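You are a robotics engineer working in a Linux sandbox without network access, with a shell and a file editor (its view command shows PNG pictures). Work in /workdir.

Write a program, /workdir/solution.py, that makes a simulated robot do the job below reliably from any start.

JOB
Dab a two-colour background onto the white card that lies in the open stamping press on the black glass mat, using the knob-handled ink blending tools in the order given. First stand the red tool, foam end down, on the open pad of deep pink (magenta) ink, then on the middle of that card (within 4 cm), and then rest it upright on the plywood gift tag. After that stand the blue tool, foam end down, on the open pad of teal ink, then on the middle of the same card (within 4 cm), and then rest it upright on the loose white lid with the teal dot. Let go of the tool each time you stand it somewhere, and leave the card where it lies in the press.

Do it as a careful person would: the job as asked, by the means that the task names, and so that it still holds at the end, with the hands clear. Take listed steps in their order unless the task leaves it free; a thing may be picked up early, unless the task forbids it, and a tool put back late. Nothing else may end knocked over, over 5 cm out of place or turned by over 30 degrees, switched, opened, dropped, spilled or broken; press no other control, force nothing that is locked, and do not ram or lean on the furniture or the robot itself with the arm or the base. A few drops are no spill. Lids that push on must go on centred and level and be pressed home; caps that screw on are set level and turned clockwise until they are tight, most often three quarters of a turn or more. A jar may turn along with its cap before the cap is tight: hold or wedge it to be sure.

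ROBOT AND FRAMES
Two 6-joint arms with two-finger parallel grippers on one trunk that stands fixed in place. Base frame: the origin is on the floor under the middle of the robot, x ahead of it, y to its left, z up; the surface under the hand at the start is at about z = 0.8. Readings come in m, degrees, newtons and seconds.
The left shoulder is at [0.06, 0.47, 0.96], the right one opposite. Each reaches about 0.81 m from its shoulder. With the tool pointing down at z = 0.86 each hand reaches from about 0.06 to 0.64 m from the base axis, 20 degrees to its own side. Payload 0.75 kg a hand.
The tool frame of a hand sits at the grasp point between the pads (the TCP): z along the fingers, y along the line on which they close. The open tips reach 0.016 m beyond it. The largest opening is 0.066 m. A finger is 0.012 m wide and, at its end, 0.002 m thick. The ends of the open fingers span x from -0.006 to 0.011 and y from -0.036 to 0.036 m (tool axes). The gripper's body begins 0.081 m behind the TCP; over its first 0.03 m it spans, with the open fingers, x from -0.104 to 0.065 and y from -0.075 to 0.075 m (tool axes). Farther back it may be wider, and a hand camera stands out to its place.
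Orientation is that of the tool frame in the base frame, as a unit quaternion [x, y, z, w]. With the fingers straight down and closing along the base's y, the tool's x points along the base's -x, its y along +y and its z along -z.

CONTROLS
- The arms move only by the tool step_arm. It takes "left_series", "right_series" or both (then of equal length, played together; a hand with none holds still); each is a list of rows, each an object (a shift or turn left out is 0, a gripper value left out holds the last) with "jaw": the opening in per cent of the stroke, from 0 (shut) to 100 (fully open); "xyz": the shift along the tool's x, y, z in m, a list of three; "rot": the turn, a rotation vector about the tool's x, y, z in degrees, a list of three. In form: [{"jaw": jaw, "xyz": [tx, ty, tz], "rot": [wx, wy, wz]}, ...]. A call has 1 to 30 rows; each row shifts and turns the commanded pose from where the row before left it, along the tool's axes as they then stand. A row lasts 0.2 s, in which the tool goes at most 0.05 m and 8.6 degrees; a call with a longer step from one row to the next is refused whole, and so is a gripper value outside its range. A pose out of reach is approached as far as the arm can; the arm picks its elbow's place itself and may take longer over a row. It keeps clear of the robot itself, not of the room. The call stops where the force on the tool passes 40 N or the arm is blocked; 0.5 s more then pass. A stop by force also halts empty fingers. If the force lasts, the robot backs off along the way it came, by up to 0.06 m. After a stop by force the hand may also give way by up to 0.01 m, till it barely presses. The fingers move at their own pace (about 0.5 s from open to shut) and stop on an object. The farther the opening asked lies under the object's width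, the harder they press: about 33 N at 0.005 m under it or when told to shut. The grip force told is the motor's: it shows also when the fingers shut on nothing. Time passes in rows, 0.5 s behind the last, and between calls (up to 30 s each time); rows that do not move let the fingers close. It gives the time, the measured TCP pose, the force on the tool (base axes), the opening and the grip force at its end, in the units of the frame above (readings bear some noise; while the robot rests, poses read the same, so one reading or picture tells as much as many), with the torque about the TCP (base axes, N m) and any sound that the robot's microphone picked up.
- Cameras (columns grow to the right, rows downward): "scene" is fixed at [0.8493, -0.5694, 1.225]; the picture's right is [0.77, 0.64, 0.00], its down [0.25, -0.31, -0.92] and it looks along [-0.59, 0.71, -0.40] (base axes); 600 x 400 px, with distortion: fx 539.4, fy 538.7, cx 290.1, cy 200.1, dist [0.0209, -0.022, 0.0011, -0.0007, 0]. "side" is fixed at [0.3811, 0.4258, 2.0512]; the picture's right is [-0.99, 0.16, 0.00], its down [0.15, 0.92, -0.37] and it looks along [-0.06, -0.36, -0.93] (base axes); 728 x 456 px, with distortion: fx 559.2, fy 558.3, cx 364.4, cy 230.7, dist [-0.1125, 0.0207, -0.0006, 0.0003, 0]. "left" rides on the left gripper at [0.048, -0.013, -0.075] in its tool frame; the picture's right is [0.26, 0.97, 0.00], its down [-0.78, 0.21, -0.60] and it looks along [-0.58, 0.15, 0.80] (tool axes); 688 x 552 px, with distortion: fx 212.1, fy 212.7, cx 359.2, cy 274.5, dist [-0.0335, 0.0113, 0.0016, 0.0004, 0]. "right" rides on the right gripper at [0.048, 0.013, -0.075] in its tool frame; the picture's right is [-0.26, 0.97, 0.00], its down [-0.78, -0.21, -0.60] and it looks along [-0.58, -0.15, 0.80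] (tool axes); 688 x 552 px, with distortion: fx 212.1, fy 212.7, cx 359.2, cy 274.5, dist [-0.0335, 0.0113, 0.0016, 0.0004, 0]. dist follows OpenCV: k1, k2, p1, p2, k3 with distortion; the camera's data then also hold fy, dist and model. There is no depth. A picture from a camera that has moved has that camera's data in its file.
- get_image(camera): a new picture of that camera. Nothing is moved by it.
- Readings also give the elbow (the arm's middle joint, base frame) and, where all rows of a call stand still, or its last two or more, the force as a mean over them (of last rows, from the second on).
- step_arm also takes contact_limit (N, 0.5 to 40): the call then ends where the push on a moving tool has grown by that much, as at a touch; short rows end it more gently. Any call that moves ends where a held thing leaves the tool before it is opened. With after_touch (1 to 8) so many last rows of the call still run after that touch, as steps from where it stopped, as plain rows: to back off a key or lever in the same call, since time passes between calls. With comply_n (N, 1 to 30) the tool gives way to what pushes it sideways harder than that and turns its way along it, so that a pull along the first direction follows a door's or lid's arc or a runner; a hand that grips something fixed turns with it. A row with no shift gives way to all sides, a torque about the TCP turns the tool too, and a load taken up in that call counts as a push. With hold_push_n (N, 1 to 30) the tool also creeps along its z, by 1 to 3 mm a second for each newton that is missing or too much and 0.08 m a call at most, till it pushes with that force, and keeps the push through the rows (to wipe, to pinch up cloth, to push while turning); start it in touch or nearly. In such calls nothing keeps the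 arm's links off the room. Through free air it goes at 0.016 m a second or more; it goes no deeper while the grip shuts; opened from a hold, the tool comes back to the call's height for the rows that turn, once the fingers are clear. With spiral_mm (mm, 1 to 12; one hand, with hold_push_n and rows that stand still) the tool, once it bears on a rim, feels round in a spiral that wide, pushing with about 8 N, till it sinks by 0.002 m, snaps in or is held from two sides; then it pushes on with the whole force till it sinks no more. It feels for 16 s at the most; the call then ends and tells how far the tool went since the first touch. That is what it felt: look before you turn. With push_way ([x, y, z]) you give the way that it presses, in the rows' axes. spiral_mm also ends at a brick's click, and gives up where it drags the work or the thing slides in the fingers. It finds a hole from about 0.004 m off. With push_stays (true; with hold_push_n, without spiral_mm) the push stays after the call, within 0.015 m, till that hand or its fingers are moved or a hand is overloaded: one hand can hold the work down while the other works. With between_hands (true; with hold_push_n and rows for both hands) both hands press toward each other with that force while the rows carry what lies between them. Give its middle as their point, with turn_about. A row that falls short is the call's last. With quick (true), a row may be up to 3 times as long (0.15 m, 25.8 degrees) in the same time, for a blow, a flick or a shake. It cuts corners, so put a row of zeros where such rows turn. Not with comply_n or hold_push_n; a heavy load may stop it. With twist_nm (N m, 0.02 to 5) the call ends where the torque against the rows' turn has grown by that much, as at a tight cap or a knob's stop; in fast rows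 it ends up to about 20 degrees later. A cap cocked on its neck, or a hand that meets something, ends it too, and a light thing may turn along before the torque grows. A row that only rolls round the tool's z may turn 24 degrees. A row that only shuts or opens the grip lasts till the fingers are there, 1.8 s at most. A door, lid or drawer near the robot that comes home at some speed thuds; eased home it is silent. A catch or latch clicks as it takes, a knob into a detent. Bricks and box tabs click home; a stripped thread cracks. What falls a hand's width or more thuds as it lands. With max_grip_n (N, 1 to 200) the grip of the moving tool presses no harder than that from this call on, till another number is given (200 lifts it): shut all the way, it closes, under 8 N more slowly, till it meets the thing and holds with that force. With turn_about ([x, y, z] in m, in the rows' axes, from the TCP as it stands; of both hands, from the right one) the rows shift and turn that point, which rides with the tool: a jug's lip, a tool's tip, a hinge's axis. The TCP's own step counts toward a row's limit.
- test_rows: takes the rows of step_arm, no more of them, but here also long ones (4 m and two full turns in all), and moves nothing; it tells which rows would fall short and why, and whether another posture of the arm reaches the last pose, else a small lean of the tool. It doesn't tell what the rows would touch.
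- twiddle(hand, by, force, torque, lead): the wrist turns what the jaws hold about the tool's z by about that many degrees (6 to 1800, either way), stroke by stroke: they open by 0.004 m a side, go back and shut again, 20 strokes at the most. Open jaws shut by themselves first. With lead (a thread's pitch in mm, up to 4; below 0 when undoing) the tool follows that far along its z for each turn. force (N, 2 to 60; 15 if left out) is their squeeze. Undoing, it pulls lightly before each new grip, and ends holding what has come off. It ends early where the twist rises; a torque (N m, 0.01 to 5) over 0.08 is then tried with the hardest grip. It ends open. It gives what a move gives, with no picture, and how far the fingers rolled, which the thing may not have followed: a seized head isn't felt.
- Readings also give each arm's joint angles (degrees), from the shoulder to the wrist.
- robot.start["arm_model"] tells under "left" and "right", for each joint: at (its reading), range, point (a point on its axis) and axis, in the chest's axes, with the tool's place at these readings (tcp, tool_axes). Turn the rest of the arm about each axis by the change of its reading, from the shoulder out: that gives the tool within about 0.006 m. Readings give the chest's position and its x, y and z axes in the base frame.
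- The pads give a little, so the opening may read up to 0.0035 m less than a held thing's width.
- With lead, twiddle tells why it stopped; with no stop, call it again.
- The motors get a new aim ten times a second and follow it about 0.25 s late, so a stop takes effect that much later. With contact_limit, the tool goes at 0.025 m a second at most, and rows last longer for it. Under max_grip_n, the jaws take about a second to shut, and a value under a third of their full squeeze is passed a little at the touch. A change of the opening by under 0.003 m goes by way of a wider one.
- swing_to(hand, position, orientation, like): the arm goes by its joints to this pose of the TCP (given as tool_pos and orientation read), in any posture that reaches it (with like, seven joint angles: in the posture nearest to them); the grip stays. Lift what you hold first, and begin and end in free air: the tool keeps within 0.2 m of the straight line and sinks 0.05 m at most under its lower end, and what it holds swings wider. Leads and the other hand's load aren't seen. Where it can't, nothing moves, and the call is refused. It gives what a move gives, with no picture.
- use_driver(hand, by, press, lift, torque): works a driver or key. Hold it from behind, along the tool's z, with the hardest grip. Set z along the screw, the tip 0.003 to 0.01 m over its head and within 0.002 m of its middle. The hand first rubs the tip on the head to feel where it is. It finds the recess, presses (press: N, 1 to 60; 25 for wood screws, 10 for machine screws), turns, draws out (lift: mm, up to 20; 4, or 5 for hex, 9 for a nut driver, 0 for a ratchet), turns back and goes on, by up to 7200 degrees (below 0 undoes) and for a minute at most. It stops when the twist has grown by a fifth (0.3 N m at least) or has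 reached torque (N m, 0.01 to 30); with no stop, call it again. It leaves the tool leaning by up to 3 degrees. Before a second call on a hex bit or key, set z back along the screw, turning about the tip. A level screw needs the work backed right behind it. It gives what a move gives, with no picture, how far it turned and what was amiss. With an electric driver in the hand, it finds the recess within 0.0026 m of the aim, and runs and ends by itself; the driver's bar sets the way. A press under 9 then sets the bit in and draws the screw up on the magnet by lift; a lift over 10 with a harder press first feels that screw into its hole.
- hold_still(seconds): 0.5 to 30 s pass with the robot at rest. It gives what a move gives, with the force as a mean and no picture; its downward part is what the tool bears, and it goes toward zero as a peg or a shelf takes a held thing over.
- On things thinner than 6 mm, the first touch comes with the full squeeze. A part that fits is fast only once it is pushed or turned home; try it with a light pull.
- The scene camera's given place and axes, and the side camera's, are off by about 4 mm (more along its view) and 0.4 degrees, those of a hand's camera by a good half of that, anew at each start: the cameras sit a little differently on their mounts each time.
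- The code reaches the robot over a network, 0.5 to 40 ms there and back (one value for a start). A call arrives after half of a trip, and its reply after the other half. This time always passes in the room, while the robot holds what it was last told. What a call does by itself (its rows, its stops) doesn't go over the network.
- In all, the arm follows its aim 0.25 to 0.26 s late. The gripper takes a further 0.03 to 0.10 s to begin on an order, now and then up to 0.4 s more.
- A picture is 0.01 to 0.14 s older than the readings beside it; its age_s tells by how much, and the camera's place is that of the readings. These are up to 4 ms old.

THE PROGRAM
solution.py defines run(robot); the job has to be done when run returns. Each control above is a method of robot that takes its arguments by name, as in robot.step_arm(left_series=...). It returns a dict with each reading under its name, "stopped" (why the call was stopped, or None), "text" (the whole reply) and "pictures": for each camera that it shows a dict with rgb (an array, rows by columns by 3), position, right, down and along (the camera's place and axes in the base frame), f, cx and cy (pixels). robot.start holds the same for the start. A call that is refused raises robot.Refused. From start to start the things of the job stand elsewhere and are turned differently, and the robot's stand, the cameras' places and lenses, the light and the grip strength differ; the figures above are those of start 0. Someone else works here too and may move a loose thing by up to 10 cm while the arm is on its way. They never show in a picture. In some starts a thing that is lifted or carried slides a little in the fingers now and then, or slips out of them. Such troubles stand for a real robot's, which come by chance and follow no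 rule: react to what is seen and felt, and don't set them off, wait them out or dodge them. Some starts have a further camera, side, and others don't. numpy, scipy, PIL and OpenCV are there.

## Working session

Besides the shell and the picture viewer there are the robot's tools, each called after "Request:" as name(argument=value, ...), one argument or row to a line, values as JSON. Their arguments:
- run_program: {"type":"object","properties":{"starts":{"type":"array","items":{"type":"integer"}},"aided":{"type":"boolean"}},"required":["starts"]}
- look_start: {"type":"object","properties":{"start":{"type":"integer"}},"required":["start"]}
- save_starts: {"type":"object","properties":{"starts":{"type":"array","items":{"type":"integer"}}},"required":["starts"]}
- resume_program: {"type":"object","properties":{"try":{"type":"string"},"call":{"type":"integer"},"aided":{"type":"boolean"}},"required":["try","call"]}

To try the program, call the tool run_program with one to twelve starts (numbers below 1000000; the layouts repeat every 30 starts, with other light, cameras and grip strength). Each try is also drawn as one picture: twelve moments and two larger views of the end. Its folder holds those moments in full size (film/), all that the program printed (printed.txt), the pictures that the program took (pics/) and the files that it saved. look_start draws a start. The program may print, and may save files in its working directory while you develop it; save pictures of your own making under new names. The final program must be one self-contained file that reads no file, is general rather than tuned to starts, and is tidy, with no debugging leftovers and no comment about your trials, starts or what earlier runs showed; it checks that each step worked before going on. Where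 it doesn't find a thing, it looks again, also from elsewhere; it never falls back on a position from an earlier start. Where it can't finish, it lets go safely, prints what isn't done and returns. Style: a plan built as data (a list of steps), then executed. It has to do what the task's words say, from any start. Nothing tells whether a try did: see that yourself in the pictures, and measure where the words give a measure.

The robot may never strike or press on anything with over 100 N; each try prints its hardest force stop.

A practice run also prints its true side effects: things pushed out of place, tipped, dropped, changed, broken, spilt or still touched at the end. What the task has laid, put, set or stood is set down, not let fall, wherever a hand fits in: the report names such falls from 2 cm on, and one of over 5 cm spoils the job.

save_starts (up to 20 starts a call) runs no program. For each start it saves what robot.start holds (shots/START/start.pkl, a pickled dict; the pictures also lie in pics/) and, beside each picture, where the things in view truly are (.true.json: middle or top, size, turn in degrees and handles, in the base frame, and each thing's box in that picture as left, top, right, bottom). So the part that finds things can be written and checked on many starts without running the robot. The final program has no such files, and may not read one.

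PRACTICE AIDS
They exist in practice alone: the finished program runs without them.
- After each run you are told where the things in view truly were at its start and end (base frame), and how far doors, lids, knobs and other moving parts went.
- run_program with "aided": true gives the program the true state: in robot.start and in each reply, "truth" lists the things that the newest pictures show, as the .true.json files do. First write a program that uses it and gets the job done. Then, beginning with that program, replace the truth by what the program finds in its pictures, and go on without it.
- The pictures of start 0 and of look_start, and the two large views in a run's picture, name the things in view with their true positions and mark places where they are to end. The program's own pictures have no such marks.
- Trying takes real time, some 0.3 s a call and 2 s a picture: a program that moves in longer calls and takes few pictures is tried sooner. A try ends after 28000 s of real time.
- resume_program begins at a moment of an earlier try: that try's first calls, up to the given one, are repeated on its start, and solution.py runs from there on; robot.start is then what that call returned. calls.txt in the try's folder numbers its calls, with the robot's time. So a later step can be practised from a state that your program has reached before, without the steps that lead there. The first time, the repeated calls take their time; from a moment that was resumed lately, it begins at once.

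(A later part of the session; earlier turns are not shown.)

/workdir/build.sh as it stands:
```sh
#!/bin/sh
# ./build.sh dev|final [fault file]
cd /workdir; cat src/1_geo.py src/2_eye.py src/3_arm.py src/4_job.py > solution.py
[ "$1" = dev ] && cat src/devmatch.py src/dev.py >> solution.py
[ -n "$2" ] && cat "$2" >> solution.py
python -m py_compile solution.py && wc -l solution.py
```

```bash
cd /workdir && ./build.sh final && awk 'length>128 {print FILENAME": "FNR": "length}' src/[1-4]_*.py; python3 - <<'E'
import ast,re,collections
s=open('solution.py').read(); t=ast.parse(s); words=collections.Counter(re.findall(r'\w+',s))
names=[n.name for n in ast.walk(t) if isinstance(n,(ast.FunctionDef,ast.ClassDef))]+[x.id for n in ast.walk(t) if isinstance(n,ast.Assign) for g in n.targets for x in ast.walk(g) if isinstance(x,ast.Name)]
print('used once:',sorted({n for n in names if words[n]<2}))
E
grep -n "^ *#" solution.py | cut -c1-170; sed -n '/def bear_down/,/def jaws/p' solution.py; sed -n '/def hover/,/def lower/p;/def stand(self/,/def confirm/p' solution.py; cp solution.py v/final_c.py; rm -rf v/src_final_c; cp -r src v/src_final_c; python3 -c "
import random; random.seed(); print([random.randrange(1000,1000000) for _ in range(12)])"
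```

```text
1001 solution.py
src/2_eye.py: 143: 129
src/2_eye.py: 237: 132
used once: ['__call__', '__contains__', '__getitem__', '__matmul__', 'run']
27:# A tool that stands on one of these is pressed down before it is lifted off, since its own weight passes no ink.
35:# Geometry
95:# The things. A colour is a range each of hue (degrees), saturation and log brightness, with the table's wood as the standard.
125:# The white card lies on a larger sheet of scrap paper, which stands out from the press and is found first.
126:# PAPER is a millimetre grid over that sheet, and the card's middle lies within the part ROOM_FOR_CARD of it.
135:# One finger as two convex parts, in the tool frame with y counted outward from its pad.
140:# Seeing
528:# Moving
670:# The job
683:# The way in to a knob: how far the fingers are drawn back from it, and how far off they may be there.
686:# Points on the outside of the open fingers, the gripper's body and the wrist, in the tool frame.
692:# Lookouts over the bench: distance from the shoulder, bearing, height and pitch.
702:    # Where the hand must go
785:    # Looking
826:    # Handling a tool
936:    # Steps
    def bear_down(self, force):
        """Presses the held thing on for three seconds. The shoulder alone drives, as the other joints would push sideways."""
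        at, downward = self.joints(self.stance), np.array([1, -1, 1, 1, 1])
        spring = [0, force * self.reach(at) / self.SHOULDER_STIFFNESS, 0, 0, 0]
        self.send(self.rows_to(at + self.shortfall(at, downward) - spring) + [{}] * 13)

    def jaws(self, *openings, force=200):
    def hover(self, place):
        """Brings the held tool upright over the middle of the place, as a picture confirms."""
        world, tool = self.world, self.world.held
        if self.grip_angle() < FLATTEST_GRIP:
            self.sight(place)
        for _ in range(6):
            if not self.grip_suits(place):
                self.park()
                raise Setback(f"the {tool} needs another grip for the {place}")
            spot = world.spot(place)
            self.travel(self.placing(spot + .014 * UP))
            if place not in self.look(place):
                self.sight(place)
            elif np.linalg.norm(world.spot(place) - spot) < .01 and world.tilt(tool) < UPRIGHT:
                return
        raise Setback(f"cannot line up with the {place}")

    def lower(self, spot, lying=False):
    def stand(self, tool, place):
        if not self.world.held:
            self.pick_up(tool, place)
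        self.hover(place)
        self.lower(self.world.spot(place))
        self.look(place)
        if not self.is_on(tool, place):
            raise Setback(f"the {tool} has not come down on the {place}")
        self.let_go()
        if tool not in self.look(tool, place):
            self.survey(tool)
        if not self.is_on(tool, place):
            raise Setback(f"the {tool} has not stayed upright on the {place}")

    def confirm(self, tool, place):
[174842, 776984, 878973, 524508, 387728, 118570, 34424, 543376, 896207, 976346, 494445, 529201]
```

Request:
run_program(
  starts=[174842,776984,878973,524508,387728,118570,34424,543376,896207,976346,494445,529201],
)

```text
start 174842: the program ran to its end; ended at 203 s after 147 calls; force stops 0; side effects: none; picture: runs/039_start174842/film.png
truly, at the start (base frame, m): ink blending tool middle [0.457, 0.155, 0.835], turned -67.0 degrees; pink ink pad middle [0.417, 0.046, 0.809], turned 28.0 degrees; card panel middle [0.667, 0.184, 0.81], its own corners [[0.596, 0.236, 0.81], [0.598, 0.127, 0.81], [0.739, 0.131, 0.81], [0.737, 0.24, 0.81]], 100% lying open; plywood gift tag middle [0.401, -0.217, 0.801], turned 119.0 degrees; ink blending tool middle [0.303, 0.242, 0.835], turned -11.0 degrees; teal ink pad middle [0.284, 0.084, 0.809], turned -93.0 degrees; teal ink pad lid middle [0.3, -0.08, 0.806], turned -90.0 degrees; grey ink pad lid middle [0.529, -0.072, 0.82], turned 2.0 degrees; grey ink pad middle [0.529, -0.072, 0.814], turned 2.0 degrees; background stamp middle [0.67, -0.064, 0.817], turned -89.0 degrees; spare card panel middle [0.62, -0.35, 0.8], its own corners [[0.553, -0.293, 0.8], [0.547, -0.4, 0.8], [0.687, -0.408, 0.8], [0.693, -0.3, 0.8]], 100% lying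 open; stamping press lid middle [0.699, -0.046, 0.812], turned to 181.0 degrees (shut 0.0, open 181.0); foam pad middle [0.699, -0.055, 0.807], its own corners [[0.586, 0.023, 0.807], [0.594, -0.143, 0.806], [0.812, -0.133, 0.807], [0.804, 0.033, 0.807]], 100% lying open; masking tape strip middle [0.642, 0.076, 0.813], turned -90.0 degrees; lilac ink pad middle [0.659, 0.346, 0.814], turned -105.0 degrees; stamping press middle [0.698, 0.16, 0.812], turned -90.0 degrees
truly, at the end (base frame, m): ink blending tool middle [0.402, -0.218, 0.838], turned -93.0 degrees; pink ink pad middle [0.417, 0.046, 0.809], turned 28.0 degrees; card panel middle [0.668, 0.184, 0.81], its own corners [[0.596, 0.237, 0.81], [0.598, 0.128, 0.81], [0.739, 0.131, 0.81], [0.737, 0.24, 0.81]], 100% lying open; plywood gift tag middle [0.401, -0.217, 0.801], turned 119.0 degrees; ink blending tool middle [0.301, -0.081, 0.848], turned -44.0 degrees; teal ink pad middle [0.28, 0.079, 0.809], turned -94.0 degrees; teal ink pad lid middle [0.3, -0.08, 0.806], turned -90.0 degrees; cleaning cloth middle [0.405, -0.674, 0.803], its own corners [[0.296, -0.577, 0.803], [0.305, -0.772, 0.803], [0.501, -0.764, 0.806], [0.493, -0.57, 0.803]], 100% lying open; grey ink pad lid middle [0.529, -0.072, 0.82], turned 2.0 degrees; grey ink pad middle [0.529, -0.072, 0.814], turned 2.0 degrees; masking tape strip middle [0.642, 0.076, 0.813], turned -90.0 degrees; stamping press middle [0.698, 0.16, 0.812], turned -90.0 degrees; scrap paper sheet middle [0.698, 0.163, 0.809], its own corners [[0.589, 0.245, 0.809], [0.59, 0.079, 0.809], [0.807, 0.08, 0.809], [0.806, 0.246, 0.809]], 100% lying open; lilac ink pad middle [0.659, 0.346, 0.814], turned -105.0 degrees; glass craft mat middle [0.708, 0.106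, 0.802], turned -90.0 degrees
truly, parts that move: stamping press lid turns from 0 (shut) to 181 (open) degrees: 181 at the start, 181 to 181 on the way, 181 at the end; tools drawer slides from 0 (shut) to 340 (open) mm: 0 at the start, 0 to 0 on the way, 0 at the end

start 776984: the program ran to its end; ended at 197 s after 147 calls; force stops 0; side effects: none; picture: runs/039_start776984/film.png
truly, at the start (base frame, m): ink blending tool middle [0.451, 0.236, 0.835], turned -132.0 degrees; pink ink pad middle [0.475, 0.111, 0.809], turned 153.0 degrees; card panel middle [0.717, 0.234, 0.81], its own corners [[0.646, 0.286, 0.81], [0.648, 0.177, 0.81], [0.789, 0.181, 0.81], [0.787, 0.29, 0.81]], 100% lying open; plywood gift tag middle [0.449, -0.033, 0.801], turned 82.0 degrees; ink blending tool middle [0.319, 0.239, 0.835], turned -52.0 degrees; teal ink pad middle [0.325, 0.089, 0.809], turned -15.0 degrees; teal ink pad lid middle [0.35, -0.03, 0.806], turned -90.0 degrees; grey ink pad lid middle [0.579, -0.022, 0.82], turned 2.0 degrees; grey ink pad middle [0.579, -0.022, 0.814], turned 2.0 degrees; lilac ink pad middle [0.709, 0.396, 0.814], turned -105.0 degrees; background stamp middle [0.72, -0.014, 0.817], turned -89.0 degrees; masking tape strip middle [0.692, 0.126, 0.813], turned -90.0 degrees; stamping press lid middle [0.749, 0.004, 0.812], turned to 181.0 degrees (shut 0.0, open 181.0); stamping press middle [0.748, 0.21, 0.812], turned -90.0 degrees; foam pad middle [0.749, -0.005, 0.807], its own corners [[0.636, 0.073, 0.807], [0.644, -0.093, 0.806], [0.862, -0.083, 0.807], [0.854, 0.083, 0.807]], 100% lying open; scrap paper sheet middle [0.748, 0.212, 0.809], its own corners [[0.639, 0.294, 0.809], [0.64, 0.129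, 0.809], [0.857, 0.13, 0.809], [0.856, 0.295, 0.809]], 100% lying open
truly, at the end (base frame, m): ink blending tool middle [0.451, -0.034, 0.838], turned -149.0 degrees; pink ink pad middle [0.475, 0.111, 0.809], turned 154.0 degrees; card panel middle [0.718, 0.234, 0.81], its own corners [[0.646, 0.287, 0.81], [0.648, 0.178, 0.81], [0.789, 0.181, 0.81], [0.787, 0.29, 0.81]], 100% lying open; plywood gift tag middle [0.449, -0.033, 0.801], turned 82.0 degrees; ink blending tool middle [0.353, -0.03, 0.848], turned -70.0 degrees; teal ink pad middle [0.325, 0.089, 0.809], turned -15.0 degrees; teal ink pad lid middle [0.35, -0.03, 0.806], turned -90.0 degrees; grey ink pad lid middle [0.579, -0.022, 0.82], turned 2.0 degrees; grey ink pad middle [0.579, -0.022, 0.814], turned 2.0 degrees; cleaning cloth middle [0.455, -0.624, 0.803], its own corners [[0.346, -0.527, 0.803], [0.355, -0.722, 0.803], [0.551, -0.714, 0.806], [0.543, -0.52, 0.803]], 100% lying open; masking tape strip middle [0.692, 0.126, 0.813], turned -90.0 degrees
truly, parts that move: stamping press lid turns from 0 (shut) to 181 (open) degrees: 181 at the start, 181 to 181 on the way, 181 at the end

start 878973: the program ran to its end; ended at 202 s after 149 calls; force stops 0; side effects: none; picture: runs/039_start878973/film.png
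truly, at the start (base frame, m): ink blending tool middle [0.463, 0.176, 0.835], turned 142.0 degrees; pink ink pad middle [0.415, 0.06, 0.809], turned -90.0 degrees; card panel middle [0.667, 0.184, 0.81], its own corners [[0.596, 0.236, 0.81], [0.598, 0.127, 0.81], [0.739, 0.131, 0.81], [0.737, 0.24, 0.81]], 100% lying open; plywood gift tag middle [0.408, -0.04, 0.801], turned -70.0 degrees; ink blending tool middle [0.328, 0.229, 0.835], turned -64.0 degrees; teal ink pad middle [0.273, 0.07, 0.809], turned -90.0 degrees; teal ink pad lid middle [0.3, -0.08, 0.806], turned -90.0 degrees; grey ink pad lid middle [0.529, -0.072, 0.82], turned 2.0 degrees; grey ink pad middle [0.529, -0.072, 0.814], turned 2.0 degrees; background stamp middle [0.67, -0.064, 0.817], turned -89.0 degrees; masking tape strip middle [0.642, 0.076, 0.813], turned -90.0 degrees; stamping press lid middle [0.699, -0.046, 0.812], turned to 181.0 degrees (shut 0.0, open 181.0); foam pad middle [0.699, -0.055, 0.807], its own corners [[0.586, 0.023, 0.807], [0.594, -0.143, 0.806], [0.812, -0.133, 0.807], [0.804, 0.033, 0.807]], 100% lying open; lilac ink pad middle [0.659, 0.346, 0.814], turned -105.0 degrees; stamping press middle [0.698, 0.16, 0.812], turned -90.0 degrees; scrap paper sheet middle [0.698, 0.162, 0.809], its own corners [[0.589, 0.244, 0.809], [0.59, 0.079, 0.809], [0.807, 0.08, 0.809], [0.806, 0.245, 0.809]], 100% lying open
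truly, at the end (base frame, m): ink blending tool middle [0.408, -0.041, 0.838], turned 142.0 degrees; pink ink pad middle [0.415, 0.06, 0.809], turned -90.0 degrees; card panel middle [0.667, 0.183, 0.81], its own corners [[0.595, 0.236, 0.81], [0.597, 0.127, 0.81], [0.738, 0.13, 0.81], [0.736, 0.239, 0.81]], 100% lying open; plywood gift tag middle [0.408, -0.04, 0.801], turned -70.0 degrees; ink blending tool middle [0.301, -0.082, 0.848], turned -76.0 degrees; teal ink pad middle [0.273, 0.07, 0.809], turned -90.0 degrees; teal ink pad lid middle [0.3, -0.08, 0.806], turned -90.0 degrees; cleaning cloth middle [0.405, -0.674, 0.803], its own corners [[0.296, -0.577, 0.803], [0.305, -0.772, 0.803], [0.501, -0.764, 0.806], [0.493, -0.57, 0.803]], 100% lying open; grey ink pad lid middle [0.529, -0.072, 0.82], turned 2.0 degrees; masking tape strip middle [0.642, 0.076, 0.813], turned -90.0 degrees; grey ink pad middle [0.529, -0.072, 0.814], turned 2.0 degrees; scrap paper sheet middle [0.697, 0.161, 0.809], its own corners [[0.588, 0.244, 0.809], [0.589, 0.078, 0.809], [0.806, 0.079, 0.809], [0.805, 0.245, 0.809]], 100% lying open; stamping press middle [0.698, 0.16, 0.812], turned -90.0 degrees; lilac ink pad middle [0.659, 0.346, 0.814], turned -105.0 degrees; glass craft mat middle [0.708, 0.106, 0.802], turned -90.0 degrees
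truly, parts that move: stamping press lid turns from 0 (shut) to 181 (open) degrees: 181 at the start, 181 to 181 on the way, 181 at the end

start 524508: the program ran to its end; ended at 205 s after 148 calls; force stops 0; side effects: none; picture: runs/039_start524508/film.png
truly, at the start (base frame, m): ink blending tool middle [0.475, 0.16, 0.835], turned -88.0 degrees; pink ink pad middle [0.481, -0.041, 0.809], turned 3.0 degrees; card panel middle [0.717, 0.184, 0.81], its own corners [[0.646, 0.236, 0.81], [0.648, 0.127, 0.81], [0.789, 0.131, 0.81], [0.787, 0.24, 0.81]], 100% lying open; plywood gift tag middle [0.404, -0.202, 0.801], turned 63.0 degrees; ink blending tool middle [0.359, 0.217, 0.835], turned -83.0 degrees; teal ink pad middle [0.356, 0.111, 0.809], turned 175.0 degrees; teal ink pad lid middle [0.35, -0.08, 0.806], turned -90.0 degrees; grey ink pad lid middle [0.579, -0.072, 0.82], turned 2.0 degrees; grey ink pad middle [0.579, -0.072, 0.814], turned 2.0 degrees; background stamp middle [0.72, -0.064, 0.817], turned -89.0 degrees
truly, at the end (base frame, m): ink blending tool middle [0.405, -0.203, 0.838], turned -117.0 degrees; pink ink pad middle [0.481, -0.041, 0.809], turned 3.0 degrees; card panel middle [0.717, 0.184, 0.81], its own corners [[0.646, 0.237, 0.81], [0.648, 0.128, 0.81], [0.789, 0.132, 0.81], [0.787, 0.241, 0.81]], 100% lying open; plywood gift tag middle [0.404, -0.202, 0.801], turned 63.0 degrees; ink blending tool middle [0.353, -0.08, 0.848], turned -107.0 degrees; teal ink pad middle [0.356, 0.111, 0.809], turned 175.0 degrees; teal ink pad lid middle [0.35, -0.08, 0.806], turned -90.0 degrees; cleaning cloth middle [0.455, -0.674, 0.803], its own corners [[0.346, -0.577, 0.803], [0.355, -0.772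, 0.803], [0.551, -0.764, 0.806], [0.543, -0.57, 0.803]], 100% lying open; grey ink pad lid middle [0.579, -0.072, 0.82], turned 2.0 degrees; grey ink pad middle [0.579, -0.072, 0.814], turned 2.0 degrees; masking tape strip middle [0.692, 0.076, 0.813], turned -90.0 degrees
truly, parts that move: stamping press lid turns from 0 (shut) to 181 (open) degrees: 181 at the start, 181 to 181 on the way, 181 at the end

start 387728: the program ran to its end; ended at 198 s after 148 calls; force stops 0; side effects: none; picture: runs/039_start387728/film.png
truly, at the start (base frame, m): ink blending tool middle [0.461, 0.171, 0.835], turned 105.0 degrees; pink ink pad middle [0.432, 0.072, 0.809], turned -87.0 degrees; card panel middle [0.667, 0.184, 0.81], its own corners [[0.596, 0.236, 0.81], [0.598, 0.127, 0.81], [0.739, 0.131, 0.81], [0.737, 0.24, 0.81]], 100% lying open; plywood gift tag middle [0.418, -0.135, 0.801], turned 59.0 degrees; ink blending tool middle [0.267, 0.216, 0.835], turned 2.0 degrees; teal ink pad middle [0.288, 0.044, 0.809], turned -144.0 degrees; teal ink pad lid middle [0.3, -0.08, 0.806], turned -90.0 degrees; lilac ink pad middle [0.659, 0.346, 0.814], turned -105.0 degrees; grey ink pad lid middle [0.529, -0.072, 0.82], turned 2.0 degrees; masking tape strip middle [0.642, 0.076, 0.813], turned -90.0 degrees; grey ink pad middle [0.529, -0.072, 0.814], turned 2.0 degrees; stamping press middle [0.698, 0.16, 0.812], turned -90.0 degrees; scrap paper sheet middle [0.698, 0.162, 0.809], its own corners [[0.589, 0.244, 0.809], [0.59, 0.079, 0.809], [0.807, 0.08, 0.809], [0.806, 0.245, 0.809]], 100% lying open; glass craft mat middle [0.708, 0.106, 0.802], turned -90.0 degrees; lilac ink pad lid middle [0.778, 0.355, 0.811], turned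 -91.0 degrees
truly, at the end (base frame, m): ink blending tool middle [0.42, -0.136, 0.838], turned 87.0 degrees; pink ink pad middle [0.432, 0.072, 0.809], turned -87.0 degrees; card panel middle [0.668, 0.184, 0.81], its own corners [[0.596, 0.237, 0.81], [0.599, 0.128, 0.81], [0.739, 0.131, 0.81], [0.737, 0.24, 0.81]], 100% lying open; plywood gift tag middle [0.418, -0.135, 0.801], turned 59.0 degrees; ink blending tool middle [0.303, -0.083, 0.848], turned -24.0 degrees; teal ink pad middle [0.276, 0.049, 0.809], turned -145.0 degrees; teal ink pad lid middle [0.3, -0.08, 0.806], turned -90.0 degrees; grey ink pad lid middle [0.529, -0.072, 0.82], turned 2.0 degrees; cleaning cloth middle [0.405, -0.674, 0.803], its own corners [[0.296, -0.577, 0.803], [0.305, -0.772, 0.803], [0.501, -0.764, 0.806], [0.493, -0.57, 0.803]], 100% lying open; grey ink pad middle [0.529, -0.072, 0.814], turned 2.0 degrees; masking tape strip middle [0.642, 0.076, 0.813], turned -90.0 degrees; stamping press middle [0.698, 0.16, 0.812], turned -90.0 degrees; scrap paper sheet middle [0.698, 0.163, 0.809], its own corners [[0.589, 0.245, 0.809], [0.59, 0.079, 0.809], [0.807, 0.08, 0.809], [0.806, 0.246, 0.809]], 100% lying open; lilac ink pad middle [0.659, 0.346, 0.814], turned -105.0 degrees; glass craft mat middle [0.708, 0.106, 0.802], turned -90.0 degrees
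truly, parts that move: stamping press lid turns from 0 (shut) to 181 (open) degrees: 181 at the start, 181 to 181 on the way, 181 at the end

start 118570: the program ran to its end; ended at 193 s after 146 calls; force stops 0; side effects: none; picture: runs/039_start118570/film.png
truly, at the start (base frame, m): ink blending tool middle [0.462, 0.216, 0.835], turned 7.0 degrees; pink ink pad middle [0.418, 0.086, 0.809], turned -83.0 degrees; card panel middle [0.667, 0.234, 0.81], its own corners [[0.596, 0.287, 0.81], [0.598, 0.178, 0.81], [0.739, 0.181, 0.81], [0.737, 0.29, 0.81]], 100% lying open; plywood gift tag middle [0.413, -0.004, 0.801], turned -102.0 degrees; ink blending tool middle [0.298, 0.22, 0.835], turned 136.0 degrees; teal ink pad middle [0.275, 0.108, 0.809], turned -172.0 degrees; teal ink pad lid middle [0.3, -0.03, 0.806], turned -90.0 degrees; grey ink pad lid middle [0.529, -0.022, 0.82], turned 2.0 degrees; grey ink pad middle [0.529, -0.022, 0.814], turned 2.0 degrees; background stamp middle [0.67, -0.013, 0.817], turned -89.0 degrees; lilac ink pad middle [0.659, 0.396, 0.814], turned -105.0 degrees; spare card panel middle [0.62, -0.3, 0.8], its own corners [[0.553, -0.242, 0.8], [0.547, -0.35, 0.8], [0.687, -0.358, 0.8], [0.693, -0.25, 0.8]], 100% lying open; masking tape strip middle [0.642, 0.126, 0.813], turned -90.0 degrees; stamping press lid middle [0.699, 0.004, 0.812], turned to 181.0 degrees (shut 0.0, open 181.0); foam pad middle [0.699, -0.005, 0.807], its own corners [[0.586, 0.073, 0.807], [0.594, -0.093, 0.806], [0.812, -0.082, 0.807], [0.804, 0.083, 0.807]], 100% lying open; stamping press middle [0.698, 0.21, 0.812], turned -90.0 degrees
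truly, at the end (base frame, m): ink blending tool middle [0.413, -0.004, 0.838], turned -14.0 degrees; pink ink pad middle [0.418, 0.086, 0.809], turned -83.0 degrees; card panel middle [0.668, 0.234, 0.81], its own corners [[0.595, 0.287, 0.81], [0.599, 0.178, 0.81], [0.74, 0.182, 0.81], [0.736, 0.291, 0.81]], 100% lying open; plywood gift tag middle [0.413, -0.004, 0.801], turned -102.0 degrees; ink blending tool middle [0.301, -0.034, 0.848], turned 105.0 degrees; teal ink pad middle [0.271, 0.11, 0.809], turned -173.0 degrees; teal ink pad lid middle [0.3, -0.03, 0.806], turned -90.0 degrees; grey ink pad lid middle [0.529, -0.022, 0.82], turned 2.0 degrees; grey ink pad middle [0.529, -0.022, 0.814], turned 2.0 degrees; cleaning cloth middle [0.405, -0.624, 0.803], its own corners [[0.296, -0.527, 0.803], [0.305, -0.722, 0.803], [0.502, -0.714, 0.806], [0.493, -0.52, 0.803]], 100% lying open; masking tape strip middle [0.642, 0.126, 0.813], turned -90.0 degrees; scrap paper sheet middle [0.698, 0.213, 0.809], its own corners [[0.589, 0.295, 0.809], [0.59, 0.129, 0.809], [0.807, 0.13, 0.809], [0.806, 0.296, 0.809]], 100% lying open; stamping press middle [0.698, 0.21, 0.812], turned -90.0 degrees; glass craft mat middle [0.708, 0.157, 0.802], turned -90.0 degrees; background stamp middle [0.67, -0.013, 0.817], turned -89.0 degrees; lilac ink pad middle [0.659, 0.396, 0.814], turned -105.0 degrees
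truly, parts that move: stamping press lid turns from 0 (shut) to 181 (open) degrees: 181 at the start, 181 to 181 on the way, 181 at the end

start 34424: the program ran to its end; ended at 201 s after 147 calls; force stops 0; side effects: none; picture: runs/039_start34424/film.png
truly, at the start (base frame, m): ink blending tool middle [0.451, 0.236, 0.835], turned -132.0 degrees; pink ink pad middle [0.475, 0.111, 0.809], turned 153.0 degrees; card panel middle [0.717, 0.234, 0.81], its own corners [[0.646, 0.286, 0.81], [0.648, 0.177, 0.81], [0.789, 0.181, 0.81], [0.787, 0.29, 0.81]], 100% lying open; plywood gift tag middle [0.449, -0.033, 0.801], turned 82.0 degrees; ink blending tool middle [0.319, 0.239, 0.835], turned -52.0 degrees; teal ink pad middle [0.325, 0.089, 0.809], turned -15.0 degrees; teal ink pad lid middle [0.35, -0.03, 0.806], turned -90.0 degrees; grey ink pad lid middle [0.579, -0.022, 0.82], turned 2.0 degrees; grey ink pad middle [0.579, -0.022, 0.814], turned 2.0 degrees; background stamp middle [0.72, -0.014, 0.817], turned -89.0 degrees; masking tape strip middle [0.692, 0.126, 0.813], turned -90.0 degrees; stamping press lid middle [0.749, 0.004, 0.812], turned to 181.0 degrees (shut 0.0, open 181.0); foam pad middle [0.749, -0.005, 0.807], its own corners [[0.636, 0.073, 0.807], [0.644, -0.093, 0.806], [0.862, -0.083, 0.807], [0.854, 0.083, 0.807]], 100% lying open
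truly, at the end (base frame, m): ink blending tool middle [0.451, -0.035, 0.838], turned -157.0 degrees; pink ink pad middle [0.475, 0.111, 0.809], turned 154.0 degrees; card panel middle [0.717, 0.234, 0.81], its own corners [[0.645, 0.287, 0.81], [0.648, 0.178, 0.81], [0.789, 0.181, 0.81], [0.786, 0.29, 0.81]], 100% lying open; plywood gift tag middle [0.449, -0.033, 0.801], turned 82.0 degrees; ink blending tool middle [0.352, -0.031, 0.848], turned -72.0 degrees; teal ink pad middle [0.325, 0.089, 0.809], turned -15.0 degrees; teal ink pad lid middle [0.35, -0.03, 0.806], turned -90.0 degrees; grey ink pad lid middle [0.579, -0.022, 0.82], turned 2.0 degrees; grey ink pad middle [0.579, -0.022, 0.814], turned 2.0 degrees; cleaning cloth middle [0.455, -0.624, 0.803], its own corners [[0.346, -0.527, 0.803], [0.355, -0.722, 0.803], [0.551, -0.714, 0.806], [0.543, -0.52, 0.803]], 100% lying open; masking tape strip middle [0.692, 0.126, 0.813], turned -90.0 degrees
truly, parts that move: stamping press lid turns from 0 (shut) to 181 (open) degrees: 181 at the start, 181 to 181 on the way, 181 at the end

start 543376: the program ran to its end; ended at 200 s after 147 calls; force stops 0; side effects: none; picture: runs/039_start543376/film.png
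truly, at the start (base frame, m): ink blending tool middle [0.471, 0.173, 0.835], turned -86.0 degrees; pink ink pad middle [0.412, 0.051, 0.809], turned -2.0 degrees; card panel middle [0.667, 0.184, 0.81], its own corners [[0.596, 0.237, 0.81], [0.598, 0.128, 0.81], [0.739, 0.131, 0.81], [0.737, 0.24, 0.81]], 100% lying open; plywood gift tag middle [0.427, -0.121, 0.801], turned 30.0 degrees; ink blending tool middle [0.307, 0.25, 0.835], turned 99.0 degrees; teal ink pad middle [0.308, 0.098, 0.809], turned 174.0 degrees; teal ink pad lid middle [0.3, -0.08, 0.806], turned -90.0 degrees; grey ink pad lid middle [0.529, -0.072, 0.82], turned 2.0 degrees; grey ink pad middle [0.529, -0.072, 0.814], turned 2.0 degrees; lilac ink pad middle [0.659, 0.346, 0.814], turned -105.0 degrees; masking tape strip middle [0.642, 0.076, 0.813], turned -90.0 degrees; stamping press middle [0.698, 0.16, 0.812], turned -90.0 degrees; scrap paper sheet middle [0.698, 0.162, 0.809], its own corners [[0.589, 0.244, 0.809], [0.59, 0.079, 0.809], [0.807, 0.08, 0.809], [0.806, 0.246, 0.809]], 100% lying open; glass craft mat middle [0.708, 0.106, 0.802], turned -90.0 degrees
truly, at the end (base frame, m): ink blending tool middle [0.429, -0.122, 0.838], turned -105.0 degrees; pink ink pad middle [0.412, 0.051, 0.809], turned -2.0 degrees; card panel middle [0.667, 0.184, 0.81], its own corners [[0.596, 0.237, 0.81], [0.598, 0.128, 0.81], [0.739, 0.131, 0.81], [0.737, 0.24, 0.81]], 100% lying open; plywood gift tag middle [0.427, -0.121, 0.801], turned 30.0 degrees; ink blending tool middle [0.3, -0.081, 0.848], turned 80.0 degrees; teal ink pad middle [0.308, 0.098, 0.809], turned 174.0 degrees; teal ink pad lid middle [0.3, -0.08, 0.806], turned -90.0 degrees; grey ink pad lid middle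 [0.529, -0.072, 0.82], turned 2.0 degrees; cleaning cloth middle [0.405, -0.674, 0.803], its own corners [[0.296, -0.577, 0.803], [0.305, -0.772, 0.803], [0.502, -0.764, 0.806], [0.493, -0.57, 0.803]], 100% lying open; grey ink pad middle [0.529, -0.072, 0.814], turned 2.0 degrees; masking tape strip middle [0.642, 0.076, 0.813], turned -90.0 degrees; stamping press middle [0.698, 0.16, 0.812], turned -90.0 degrees; scrap paper sheet middle [0.698, 0.163, 0.809], its own corners [[0.589, 0.245, 0.809], [0.59, 0.079, 0.809], [0.807, 0.08, 0.809], [0.806, 0.246, 0.809]], 100% lying open; lilac ink pad middle [0.659, 0.346, 0.814], turned -105.0 degrees; glass craft mat middle [0.708, 0.107, 0.802], turned -90.0 degrees
truly, parts that move: stamping press lid turns from 0 (shut) to 181 (open) degrees: 181 at the start, 181 to 181 on the way, 181 at the end

start 896207: the program ran to its end; ended at 203 s after 148 calls; force stops 0; side effects: none; picture: runs/039_start896207/film.png
truly, at the start (base frame, m): ink blending tool middle [0.454, 0.228, 0.835], turned -89.0 degrees; pink ink pad middle [0.434, 0.025, 0.809], turned -173.0 degrees; card panel middle [0.667, 0.184, 0.81], its own corners [[0.596, 0.236, 0.81], [0.598, 0.127, 0.81], [0.739, 0.131, 0.81], [0.737, 0.24, 0.81]], 100% lying open; plywood gift tag middle [0.431, -0.11, 0.801], turned -60.0 degrees; ink blending tool middle [0.342, 0.242, 0.835], turned 177.0 degrees; teal ink pad middle [0.278, 0.083, 0.809], turned 126.0 degrees; teal ink pad lid middle [0.3, -0.08, 0.806], turned -90.0 degrees; grey ink pad lid middle [0.529, -0.072, 0.82], turned 2.0 degrees; grey ink pad middle [0.529, -0.072, 0.814], turned 2.0 degrees; lilac ink pad middle [0.659, 0.346, 0.814], turned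 -105.0 degrees; stamping press middle [0.698, 0.16, 0.812], turned -90.0 degrees; scrap paper sheet middle [0.698, 0.162, 0.809], its own corners [[0.589, 0.244, 0.809], [0.59, 0.079, 0.809], [0.807, 0.08, 0.809], [0.806, 0.245, 0.809]], 100% lying open; masking tape strip middle [0.642, 0.076, 0.813], turned -90.0 degrees; background stamp middle [0.67, -0.064, 0.817], turned -89.0 degrees; glass craft mat middle [0.708, 0.106, 0.802], turned -90.0 degrees; stamping press lid middle [0.699, -0.046, 0.812], turned to 181.0 degrees (shut 0.0, open 181.0)
truly, at the end (base frame, m): ink blending tool middle [0.431, -0.112, 0.838], turned -114.0 degrees; pink ink pad middle [0.429, 0.028, 0.809], turned -173.0 degrees; card panel middle [0.667, 0.183, 0.81], its own corners [[0.595, 0.236, 0.81], [0.598, 0.127, 0.81], [0.739, 0.13, 0.81], [0.736, 0.239, 0.81]], 100% lying open; plywood gift tag middle [0.431, -0.11, 0.801], turned -60.0 degrees; ink blending tool middle [0.301, -0.082, 0.848], turned 165.0 degrees; teal ink pad middle [0.278, 0.083, 0.809], turned 126.0 degrees; teal ink pad lid middle [0.3, -0.08, 0.806], turned -90.0 degrees; cleaning cloth middle [0.405, -0.674, 0.803], its own corners [[0.296, -0.577, 0.803], [0.305, -0.772, 0.803], [0.501, -0.764, 0.806], [0.493, -0.57, 0.803]], 100% lying open; grey ink pad lid middle [0.529, -0.072, 0.82], turned 2.0 degrees; masking tape strip middle [0.642, 0.076, 0.813], turned -90.0 degrees; grey ink pad middle [0.529, -0.072, 0.814], turned 2.0 degrees; scrap paper sheet middle [0.697, 0.161, 0.809], its own corners [[0.588, 0.244, 0.809], [0.589, 0.078, 0.809], [0.807, 0.079, 0.809], [0.806, 0.245, 0.809]], 100% lying open; stamping press middle [0.698, 0.16, 0.812], turned -90.0 degrees; lilac ink pad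 middle [0.659, 0.346, 0.814], turned -105.0 degrees; glass craft mat middle [0.708, 0.106, 0.802], turned -90.0 degrees
truly, parts that move: stamping press lid turns from 0 (shut) to 181 (open) degrees: 181 at the start, 181 to 181 on the way, 181 at the end

start 976346: the program ran to its end; ended at 201 s after 145 calls; force stops 0; side effects: none; picture: runs/039_start976346/film.png
truly, at the start (base frame, m): ink blending tool middle [0.407, 0.236, 0.835], turned 96.0 degrees; pink ink pad middle [0.432, 0.126, 0.809], turned 23.0 degrees; card panel middle [0.667, 0.184, 0.81], its own corners [[0.596, 0.236, 0.81], [0.598, 0.127, 0.81], [0.739, 0.131, 0.81], [0.737, 0.24, 0.81]], 100% lying open; plywood gift tag middle [0.366, -0.196, 0.801], turned 164.0 degrees; ink blending tool middle [0.312, 0.251, 0.835], turned -11.0 degrees; teal ink pad middle [0.288, 0.097, 0.809], turned -12.0 degrees; teal ink pad lid middle [0.3, -0.08, 0.806], turned -90.0 degrees; grey ink pad lid middle [0.529, -0.072, 0.82], turned 2.0 degrees; grey ink pad middle [0.529, -0.072, 0.814], turned 2.0 degrees; masking tape strip middle [0.642, 0.076, 0.813], turned -90.0 degrees; background stamp middle [0.67, -0.064, 0.817], turned -89.0 degrees; lilac ink pad middle [0.659, 0.346, 0.814], turned -105.0 degrees; stamping press middle [0.698, 0.16, 0.812], turned -90.0 degrees; scrap paper sheet middle [0.698, 0.162, 0.809], its own corners [[0.589, 0.244, 0.809], [0.59, 0.079, 0.809], [0.807, 0.08, 0.809], [0.806, 0.245, 0.809]], 100% lying open; stamping press lid middle [0.699, -0.046, 0.812], turned to 181.0 degrees (shut 0.0, open 181.0); foam pad middle [0.699, -0.055, 0.807], its own corners [[0.586, 0.023, 0.807], [0.594, -0.143, 0.806], [0.812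, -0.133, 0.807], [0.804, 0.033, 0.807]], 100% lying open
truly, at the end (base frame, m): ink blending tool middle [0.365, -0.198, 0.838], turned 56.0 degrees; pink ink pad middle [0.432, 0.126, 0.809], turned 23.0 degrees; card panel middle [0.667, 0.184, 0.81], its own corners [[0.596, 0.237, 0.81], [0.598, 0.128, 0.81], [0.739, 0.131, 0.81], [0.737, 0.24, 0.81]], 100% lying open; plywood gift tag middle [0.366, -0.196, 0.801], turned 164.0 degrees; ink blending tool middle [0.299, -0.083, 0.848], turned -32.0 degrees; teal ink pad middle [0.288, 0.097, 0.809], turned -12.0 degrees; teal ink pad lid middle [0.3, -0.08, 0.806], turned -90.0 degrees; grey ink pad lid middle [0.529, -0.072, 0.82], turned 2.0 degrees; cleaning cloth middle [0.405, -0.674, 0.803], its own corners [[0.296, -0.577, 0.803], [0.305, -0.772, 0.803], [0.501, -0.764, 0.806], [0.493, -0.57, 0.803]], 100% lying open; grey ink pad middle [0.529, -0.072, 0.814], turned 2.0 degrees; masking tape strip middle [0.642, 0.076, 0.813], turned -90.0 degrees; scrap paper sheet middle [0.698, 0.163, 0.809], its own corners [[0.589, 0.245, 0.809], [0.589, 0.079, 0.809], [0.807, 0.08, 0.809], [0.806, 0.246, 0.809]], 100% lying open; stamping press middle [0.698, 0.16, 0.812], turned -90.0 degrees; lilac ink pad middle [0.659, 0.346, 0.814], turned -105.0 degrees; glass craft mat middle [0.708, 0.106, 0.802], turned -90.0 degrees
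truly, parts that move: stamping press lid turns from 0 (shut) to 181 (open) degrees: 181 at the start, 181 to 181 on the way, 181 at the end; tools drawer slides from 0 (shut) to 340 (open) mm: 0 at the start, 0 to 0 on the way, 0 at the end

start 494445: the program ran to its end; ended at 209 s after 152 calls; force stops 0; side effects: none; picture: runs/039_start494445/film.png
truly, at the start (base frame, m): ink blending tool middle [0.453, 0.233, 0.835], turned -91.0 degrees; pink ink pad middle [0.417, 0.078, 0.809], turned -172.0 degrees; card panel middle [0.667, 0.234, 0.81], its own corners [[0.596, 0.286, 0.81], [0.598, 0.177, 0.81], [0.739, 0.181, 0.81], [0.737, 0.29, 0.81]], 100% lying open; plywood gift tag middle [0.432, -0.142, 0.801], turned -49.0 degrees; ink blending tool middle [0.264, 0.246, 0.835], turned 5.0 degrees; teal ink pad middle [0.289, 0.087, 0.809], turned 109.0 degrees; teal ink pad lid middle [0.3, -0.03, 0.806], turned -90.0 degrees; grey ink pad lid middle [0.529, -0.022, 0.82], turned 2.0 degrees; grey ink pad middle [0.529, -0.022, 0.814], turned 2.0 degrees; lilac ink pad middle [0.659, 0.396, 0.814], turned -105.0 degrees; stamping press middle [0.698, 0.21, 0.812], turned -90.0 degrees; scrap paper sheet middle [0.698, 0.212, 0.809], its own corners [[0.589, 0.294, 0.809], [0.59, 0.129, 0.809], [0.807, 0.13, 0.809], [0.806, 0.295, 0.809]], 100% lying open; masking tape strip middle [0.642, 0.126, 0.813], turned -90.0 degrees; background stamp middle [0.67, -0.014, 0.817], turned -89.0 degrees; lilac ink pad lid middle [0.778, 0.405, 0.811], turned -91.0 degrees; glass craft mat middle [0.708, 0.156, 0.802], turned -90.0 degrees
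truly, at the end (base frame, m): ink blending tool middle [0.433, -0.143, 0.838], turned -110.0 degrees; pink ink pad middle [0.414, 0.08, 0.809], turned -173.0 degrees; card panel middle [0.667, 0.233, 0.81], its own corners [[0.595, 0.286, 0.81], [0.598, 0.177, 0.81], [0.739, 0.181, 0.81], [0.736, 0.29, 0.81]], 100% lying open; plywood gift tag middle [0.432, -0.142, 0.801], turned -48.0 degrees; ink blending tool middle [0.302, -0.031, 0.848], turned -3.0 degrees; teal ink pad middle [0.289, 0.087, 0.809], turned 109.0 degrees; teal ink pad lid middle [0.3, -0.03, 0.806], turned -90.0 degrees; grey ink pad lid middle [0.529, -0.022, 0.82], turned 2.0 degrees; grey ink pad middle [0.529, -0.022, 0.814], turned 2.0 degrees; cleaning cloth middle [0.405, -0.624, 0.803], its own corners [[0.296, -0.527, 0.803], [0.305, -0.722, 0.803], [0.501, -0.714, 0.806], [0.493, -0.52, 0.803]], 100% lying open; masking tape strip middle [0.642, 0.126, 0.813], turned -90.0 degrees; scrap paper sheet middle [0.698, 0.212, 0.809], its own corners [[0.588, 0.294, 0.809], [0.59, 0.128, 0.809], [0.807, 0.13, 0.809], [0.806, 0.296, 0.809]], 100% lying open; stamping press middle [0.698, 0.21, 0.812], turned -90.0 degrees; glass craft mat middle [0.708, 0.156, 0.802], turned -90.0 degrees; background stamp middle [0.67, -0.013, 0.817], turned -89.0 degrees; lilac ink pad middle [0.659, 0.396, 0.814], turned -105.0 degrees
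truly, parts that move: embossing folder leaf turns from 0 (shut) to 112 (open) degrees: -0 at the start, -0 to -0 on the way, -0 at the end; stamping press lid turns from 0 (shut) to 181 (open) degrees: 181 at the start, 181 to 181 on the way, 181 at the end

start 529201: the program ran to its end; ended at 196 s after 145 calls; force stops 0; side effects: none; picture: runs/039_start529201/film.png
truly, at the start (base frame, m): ink blending tool middle [0.45, 0.249, 0.835], turned 31.0 degrees; pink ink pad middle [0.456, 0.141, 0.809], turned -168.0 degrees; card panel middle [0.717, 0.234, 0.81], its own corners [[0.646, 0.286, 0.81], [0.648, 0.177, 0.81], [0.789, 0.181, 0.81], [0.787, 0.29, 0.81]], 100% lying open; plywood gift tag middle [0.465, -0.006, 0.801], turned 26.0 degrees; ink blending tool middle [0.357, 0.275, 0.835], turned 61.0 degrees; teal ink pad middle [0.333, 0.119, 0.809], turned -82.0 degrees; teal ink pad lid middle [0.35, -0.03, 0.806], turned -90.0 degrees; grey ink pad lid middle [0.579, -0.022, 0.82], turned 2.0 degrees; grey ink pad middle [0.579, -0.022, 0.814], turned 2.0 degrees; lilac ink pad middle [0.709, 0.396, 0.814], turned -105.0 degrees; masking tape strip middle [0.692, 0.126, 0.813], turned -90.0 degrees
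truly, at the end (base frame, m): ink blending tool middle [0.466, -0.008, 0.838], turned 7.0 degrees; pink ink pad middle [0.439, 0.116, 0.809], turned -166.0 degrees; card panel middle [0.717, 0.233, 0.81], its own corners [[0.646, 0.286, 0.81], [0.648, 0.177, 0.81], [0.789, 0.18, 0.81], [0.786, 0.289, 0.81]], 100% lying open; plywood gift tag middle [0.465, -0.006, 0.801], turned 26.0 degrees; ink blending tool middle [0.351, -0.033, 0.848], turned 40.0 degrees; teal ink pad middle [0.333, 0.119, 0.809], turned -82.0 degrees; teal ink pad lid middle [0.35, -0.03, 0.806], turned -90.0 degrees; grey ink pad lid middle [0.579, -0.022, 0.82], turned 2.0 degrees; grey ink pad middle [0.579, -0.022, 0.814], turned 2.0 degrees; cleaning cloth middle [0.455, -0.624, 0.803], its own corners [[0.346, -0.527, 0.803], [0.355, -0.722, 0.803], [0.551, -0.714, 0.806], [0.543, -0.52, 0.803]], 100% lying open; masking tape strip middle [0.692, 0.126, 0.813], turned -90.0 degrees
truly, parts that move: stamping press lid turns from 0 (shut) to 181 (open) degrees: 181 at the start, 181 to 181 on the way, 181 at the end
```

```bash
cd /workdir; cmp solution.py v/final_c.py && echo same; wc -c runs/039*/printed.txt; python3 inks.py 039 | cut -c1-80; python3 dabs.py 039
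```

```text
same
0 runs/039_start118570/printed.txt
0 runs/039_start174842/printed.txt
0 runs/039_start34424/printed.txt
0 runs/039_start387728/printed.txt
0 runs/039_start494445/printed.txt
0 runs/039_start524508/printed.txt
0 runs/039_start529201/printed.txt
0 runs/039_start543376/printed.txt
0 runs/039_start776984/printed.txt
0 runs/039_start878973/printed.txt
0 runs/039_start896207/printed.txt
0 runs/039_start976346/printed.txt
0 total
039_start118570   [0.88 0.45]  pink pad card  | teal pad card
039_start174842   [1.27 0.79]  pink pad card  | teal pad card
039_start34424    [1.2  1.37]  pink pad card  | teal pad card
039_start387728   [1.11 1.36]  pink pad card  | teal pad card
039_start494445   [1.21 1.38]  pink pad card  | teal pad card
039_start524508   [1.11 1.43]  pink pad card  | teal pad card
039_start529201   [0.8  1.37]  pink pad card  | teal pad card
039_start543376   [0.09 1.5 ]  pink pad card  | teal pad card
039_start776984   [1.4  0.89]  pink pad card  | teal pad card
039_start878973   [1.12 1.17]  pink pad card  | teal pad card
039_start896207   [1.36 0.93]  pink pad card  | teal pad card
039_start976346   [1.18 0.31]  pink pad card  | teal pad card
118570 ink centroid off 4 mm area 1226
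174842 ink centroid off 7 mm area 1983
34424 ink centroid off 5 mm area 2049
387728 ink centroid off 9 mm area 1916
494445 ink centroid off 7 mm area 1315
524508 ink centroid off 5 mm area 1315
529201 ink centroid off 3 mm area 1443
543376 ink centroid off 9 mm area 1031
776984 ink centroid off 11 mm area 1902
878973 ink centroid off 11 mm area 1925
896207 ink centroid off 8 mm area 1237
976346 ink centroid off 9 mm area 1130
```

```bash
cd /workdir; ls runs/039_start529201 runs/039_start529201/film runs/039_start529201/pics; cat sheet2.py; cat inks.py; cat dabs.py
```

```text
runs/039_start529201:
calls.txt
film
film.png
pics
printed.txt
solution.py

runs/039_start529201/film:
00_0s.png
01_16s.png
02_33s.png
03_44s.png
04_62s.png
05_74s.png
06_92s.png
07_104s.png
08_127s.png
09_145s.png
10_176s.png
11_196s.png

runs/039_start529201/pics:
000_left.json
000_left.png
000_right.json
000_right.png
000_scene.json
000_scene.png
000_side.json
000_side.png
004_left.json
004_left.png
007_left.json
007_left.png
009_left.json
009_left.png
012_left.json
012_left.png
014_left.json
014_left.png
018_left.json
018_left.png
020_left.json
020_left.png
023_left.json
023_left.png
025_left.json
025_left.png
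029_left.json
029_left.png
035_left.json
035_left.png
037_left.json
037_left.png
040_left.json
040_left.png
042_left.json
042_left.png
047_left.json
047_left.png
050_left.json
050_left.png
052_left.json
052_left.png
056_left.json
056_left.png
062_left.json
062_left.png
064_left.json
064_left.png
066_left.json
066_left.png
069_left.json
069_left.png
074_left.json
074_left.png
077_left.json
077_left.png
079_left.json
079_left.png
083_left.json
083_left.png
089_left.json
089_left.png
091_left.json
091_left.png
094_left.json
094_left.png
096_left.json
096_left.png
099_left.json
099_left.png
102_left.json
102_left.png
104_left.json
104_left.png
107_left.json
107_left.png
113_left.json
113_left.png
116_left.json
116_left.png
118_left.json
118_left.png
120_left.json
120_left.png
125_left.json
125_left.png
127_left.json
127_left.png
130_left.json
130_left.png
133_left.json
133_left.png
139_left.json
139_left.png
141_left.json
141_left.png
143_left.json
143_left.png
145_left.json
145_left.png
150_left.json
150_left.png
152_left.json
152_left.png
155_left.json
155_left.png
158_left.json
158_left.png
163_left.json
163_left.png
166_left.json
166_left.png
168_left.json
168_left.png
170_left.json
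170_left.png
import cv2,numpy as np,glob,sys
d=sys.argv[1]; idx=eval(sys.argv[2]); fs=sorted(glob.glob(d+'/pics/*left.png')); ims=[]
for i in idx:
    f=fs[i]; im=cv2.imread(f)[60:300,250:490].copy(); cv2.putText(im,f'{i}:'+f[-12:-9],(5,20),0,.6,(0,255,255),2); ims.append(im)
ims+=[ims[0]*0]*(-len(ims)%6)
cv2.imwrite(sys.argv[3] if len(sys.argv)>3 else 'v/a.png',np.vstack([np.hstack(ims[i:i+6]) for i in range(0,len(ims),6)]))
print(len(fs))
# ink amounts (from last scene frame) vs logged pressing
import sys,glob,json,cv2,re,numpy as np
np.set_printoptions(precision=2,suppress=True,linewidth=200)
def card(n):
    for f in glob.glob(f'shots/{n%30}/pics/*.true.json'):
        for t in json.load(open(f))['things']:
            if t['name']=='card panel': return np.array(t['centre'])
def inks(d):
    n=int(d.split('start')[1]); c=card(n); J=json.load(open(d+'/pics/000_scene.json')); im=cv2.imread(sorted(glob.glob(d+'/film/*.png'))[-1]); off=(im.shape[1]-600)//2
    g=np.arange(-90,91)/1000; X,Y=np.meshgrid(g,g); P=np.dstack([X+c[0],Y+c[1],0*X+.8105]).reshape(-1,3)
    L=(P-J['position'])@np.array([J['right'],J['down'],J['along']]).T
    uv=cv2.projectPoints(L,np.zeros(3),np.zeros(3),np.array([[J['f'],0,J['cx']+off],[0,J['fy'],J['cy']],[0,0,1]]),np.array(J['dist'],float))[0].reshape(181,181,2).astype(np.float32)
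    T=cv2.remap(im,uv,None,cv2.INTER_LINEAR)[...,::-1].astype(float)+1; ok=(np.hypot(X,Y)<.034)
    A=np.log(np.percentile(T[ok],90,axis=0))-np.log(T[ok]); M=np.array([[.22,1,.6],[1,.4,.4]]).T
    return np.percentile(np.linalg.lstsq(M,A.T,rcond=None)[0],96,axis=1)
if __name__=='__main__':
  for d in sorted(sum([glob.glob(f'runs/{a}*') for a in sys.argv[1:]],[])):
    out=[]
    try: L=open(d+'/trace.txt').read().split('\n')
    except Exception: L=[]
    for i,l in enumerate(L):
        if '== let_go' in l:
            j=i-2; G=[]
            while ' go ' in L[j]: G.insert(0,L[j]); j-=1
            z=[float(re.search(r'err \[(.*?)\]',g).group(1).split()[2]) for g in G]
            out.append('/'.join('%.1f'%x for x in z))
    print(d[5:].ljust(17),inks(d),' pink pad',*out[0:1],'card',*out[1:2],' | teal pad',*out[3:4],'card',*out[4:5])
# python dabs.py RUN : rectified last scene frame round the true card middle (from layout truth), ink blob offset
import sys,glob,json,cv2,numpy as np
def card(n):
    for f in glob.glob(f'shots/{n%30}/pics/*.true.json'):
        for t in json.load(open(f))['things']:
            if t['name']=='card panel': return np.array(t['centre'])
tiles=[]
for d in sorted(glob.glob(f'runs/{sys.argv[1]}*')):
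    n=int(d.split('start')[1]); c=card(n); J=json.load(open(d+'/pics/000_scene.json')); im=cv2.imread(sorted(glob.glob(d+'/film/*.png'))[-1]); off=(im.shape[1]-600)//2
    g=np.arange(-90,91)/1000; X,Y=np.meshgrid(g,g); P=np.dstack([X+c[0],Y+c[1],0*X+.8105]).reshape(-1,3)
    L=(P-J['position'])@np.array([J['right'],J['down'],J['along']]).T
    uv=cv2.projectPoints(L,np.zeros(3),np.zeros(3),np.array([[J['f'],0,J['cx']+off],[0,J['fy'],J['cy']],[0,0,1]]),np.array(J['dist'],float))[0].reshape(181,181,2).astype(np.float32)
    T=cv2.remap(im,uv,None,cv2.INTER_LINEAR); r=np.hypot(X,Y); G=T.astype(float).mean(2); ok=(G>20)&(abs(X)<.06)&(abs(Y)<.042)
    if ok.sum()>500:
        w=np.clip(np.percentile(G[ok],80)-G-25,0,None)*ok; x,y=[(w*A).sum()/(w.sum()+1e-9)*1000 for A in (X,Y)]
        print(n,'ink centroid off %.0f mm'%np.hypot(x,y),'area',(w>0).sum())
    else: print(n,'card out of view')
    T=cv2.resize(T,None,fx=1.3,fy=1.3); cv2.circle(T,(117,117),52,(0,200,0),1); cv2.putText(T,str(n),(3,14),0,.5,(0,255,255),1); tiles.append(T)
tiles+=[tiles[0]*0]*(-len(tiles)%6)
cv2.imwrite('v/a.png',np.vstack([np.hstack(tiles[i:i+6]) for i in range(0,len(tiles),6)]))
```

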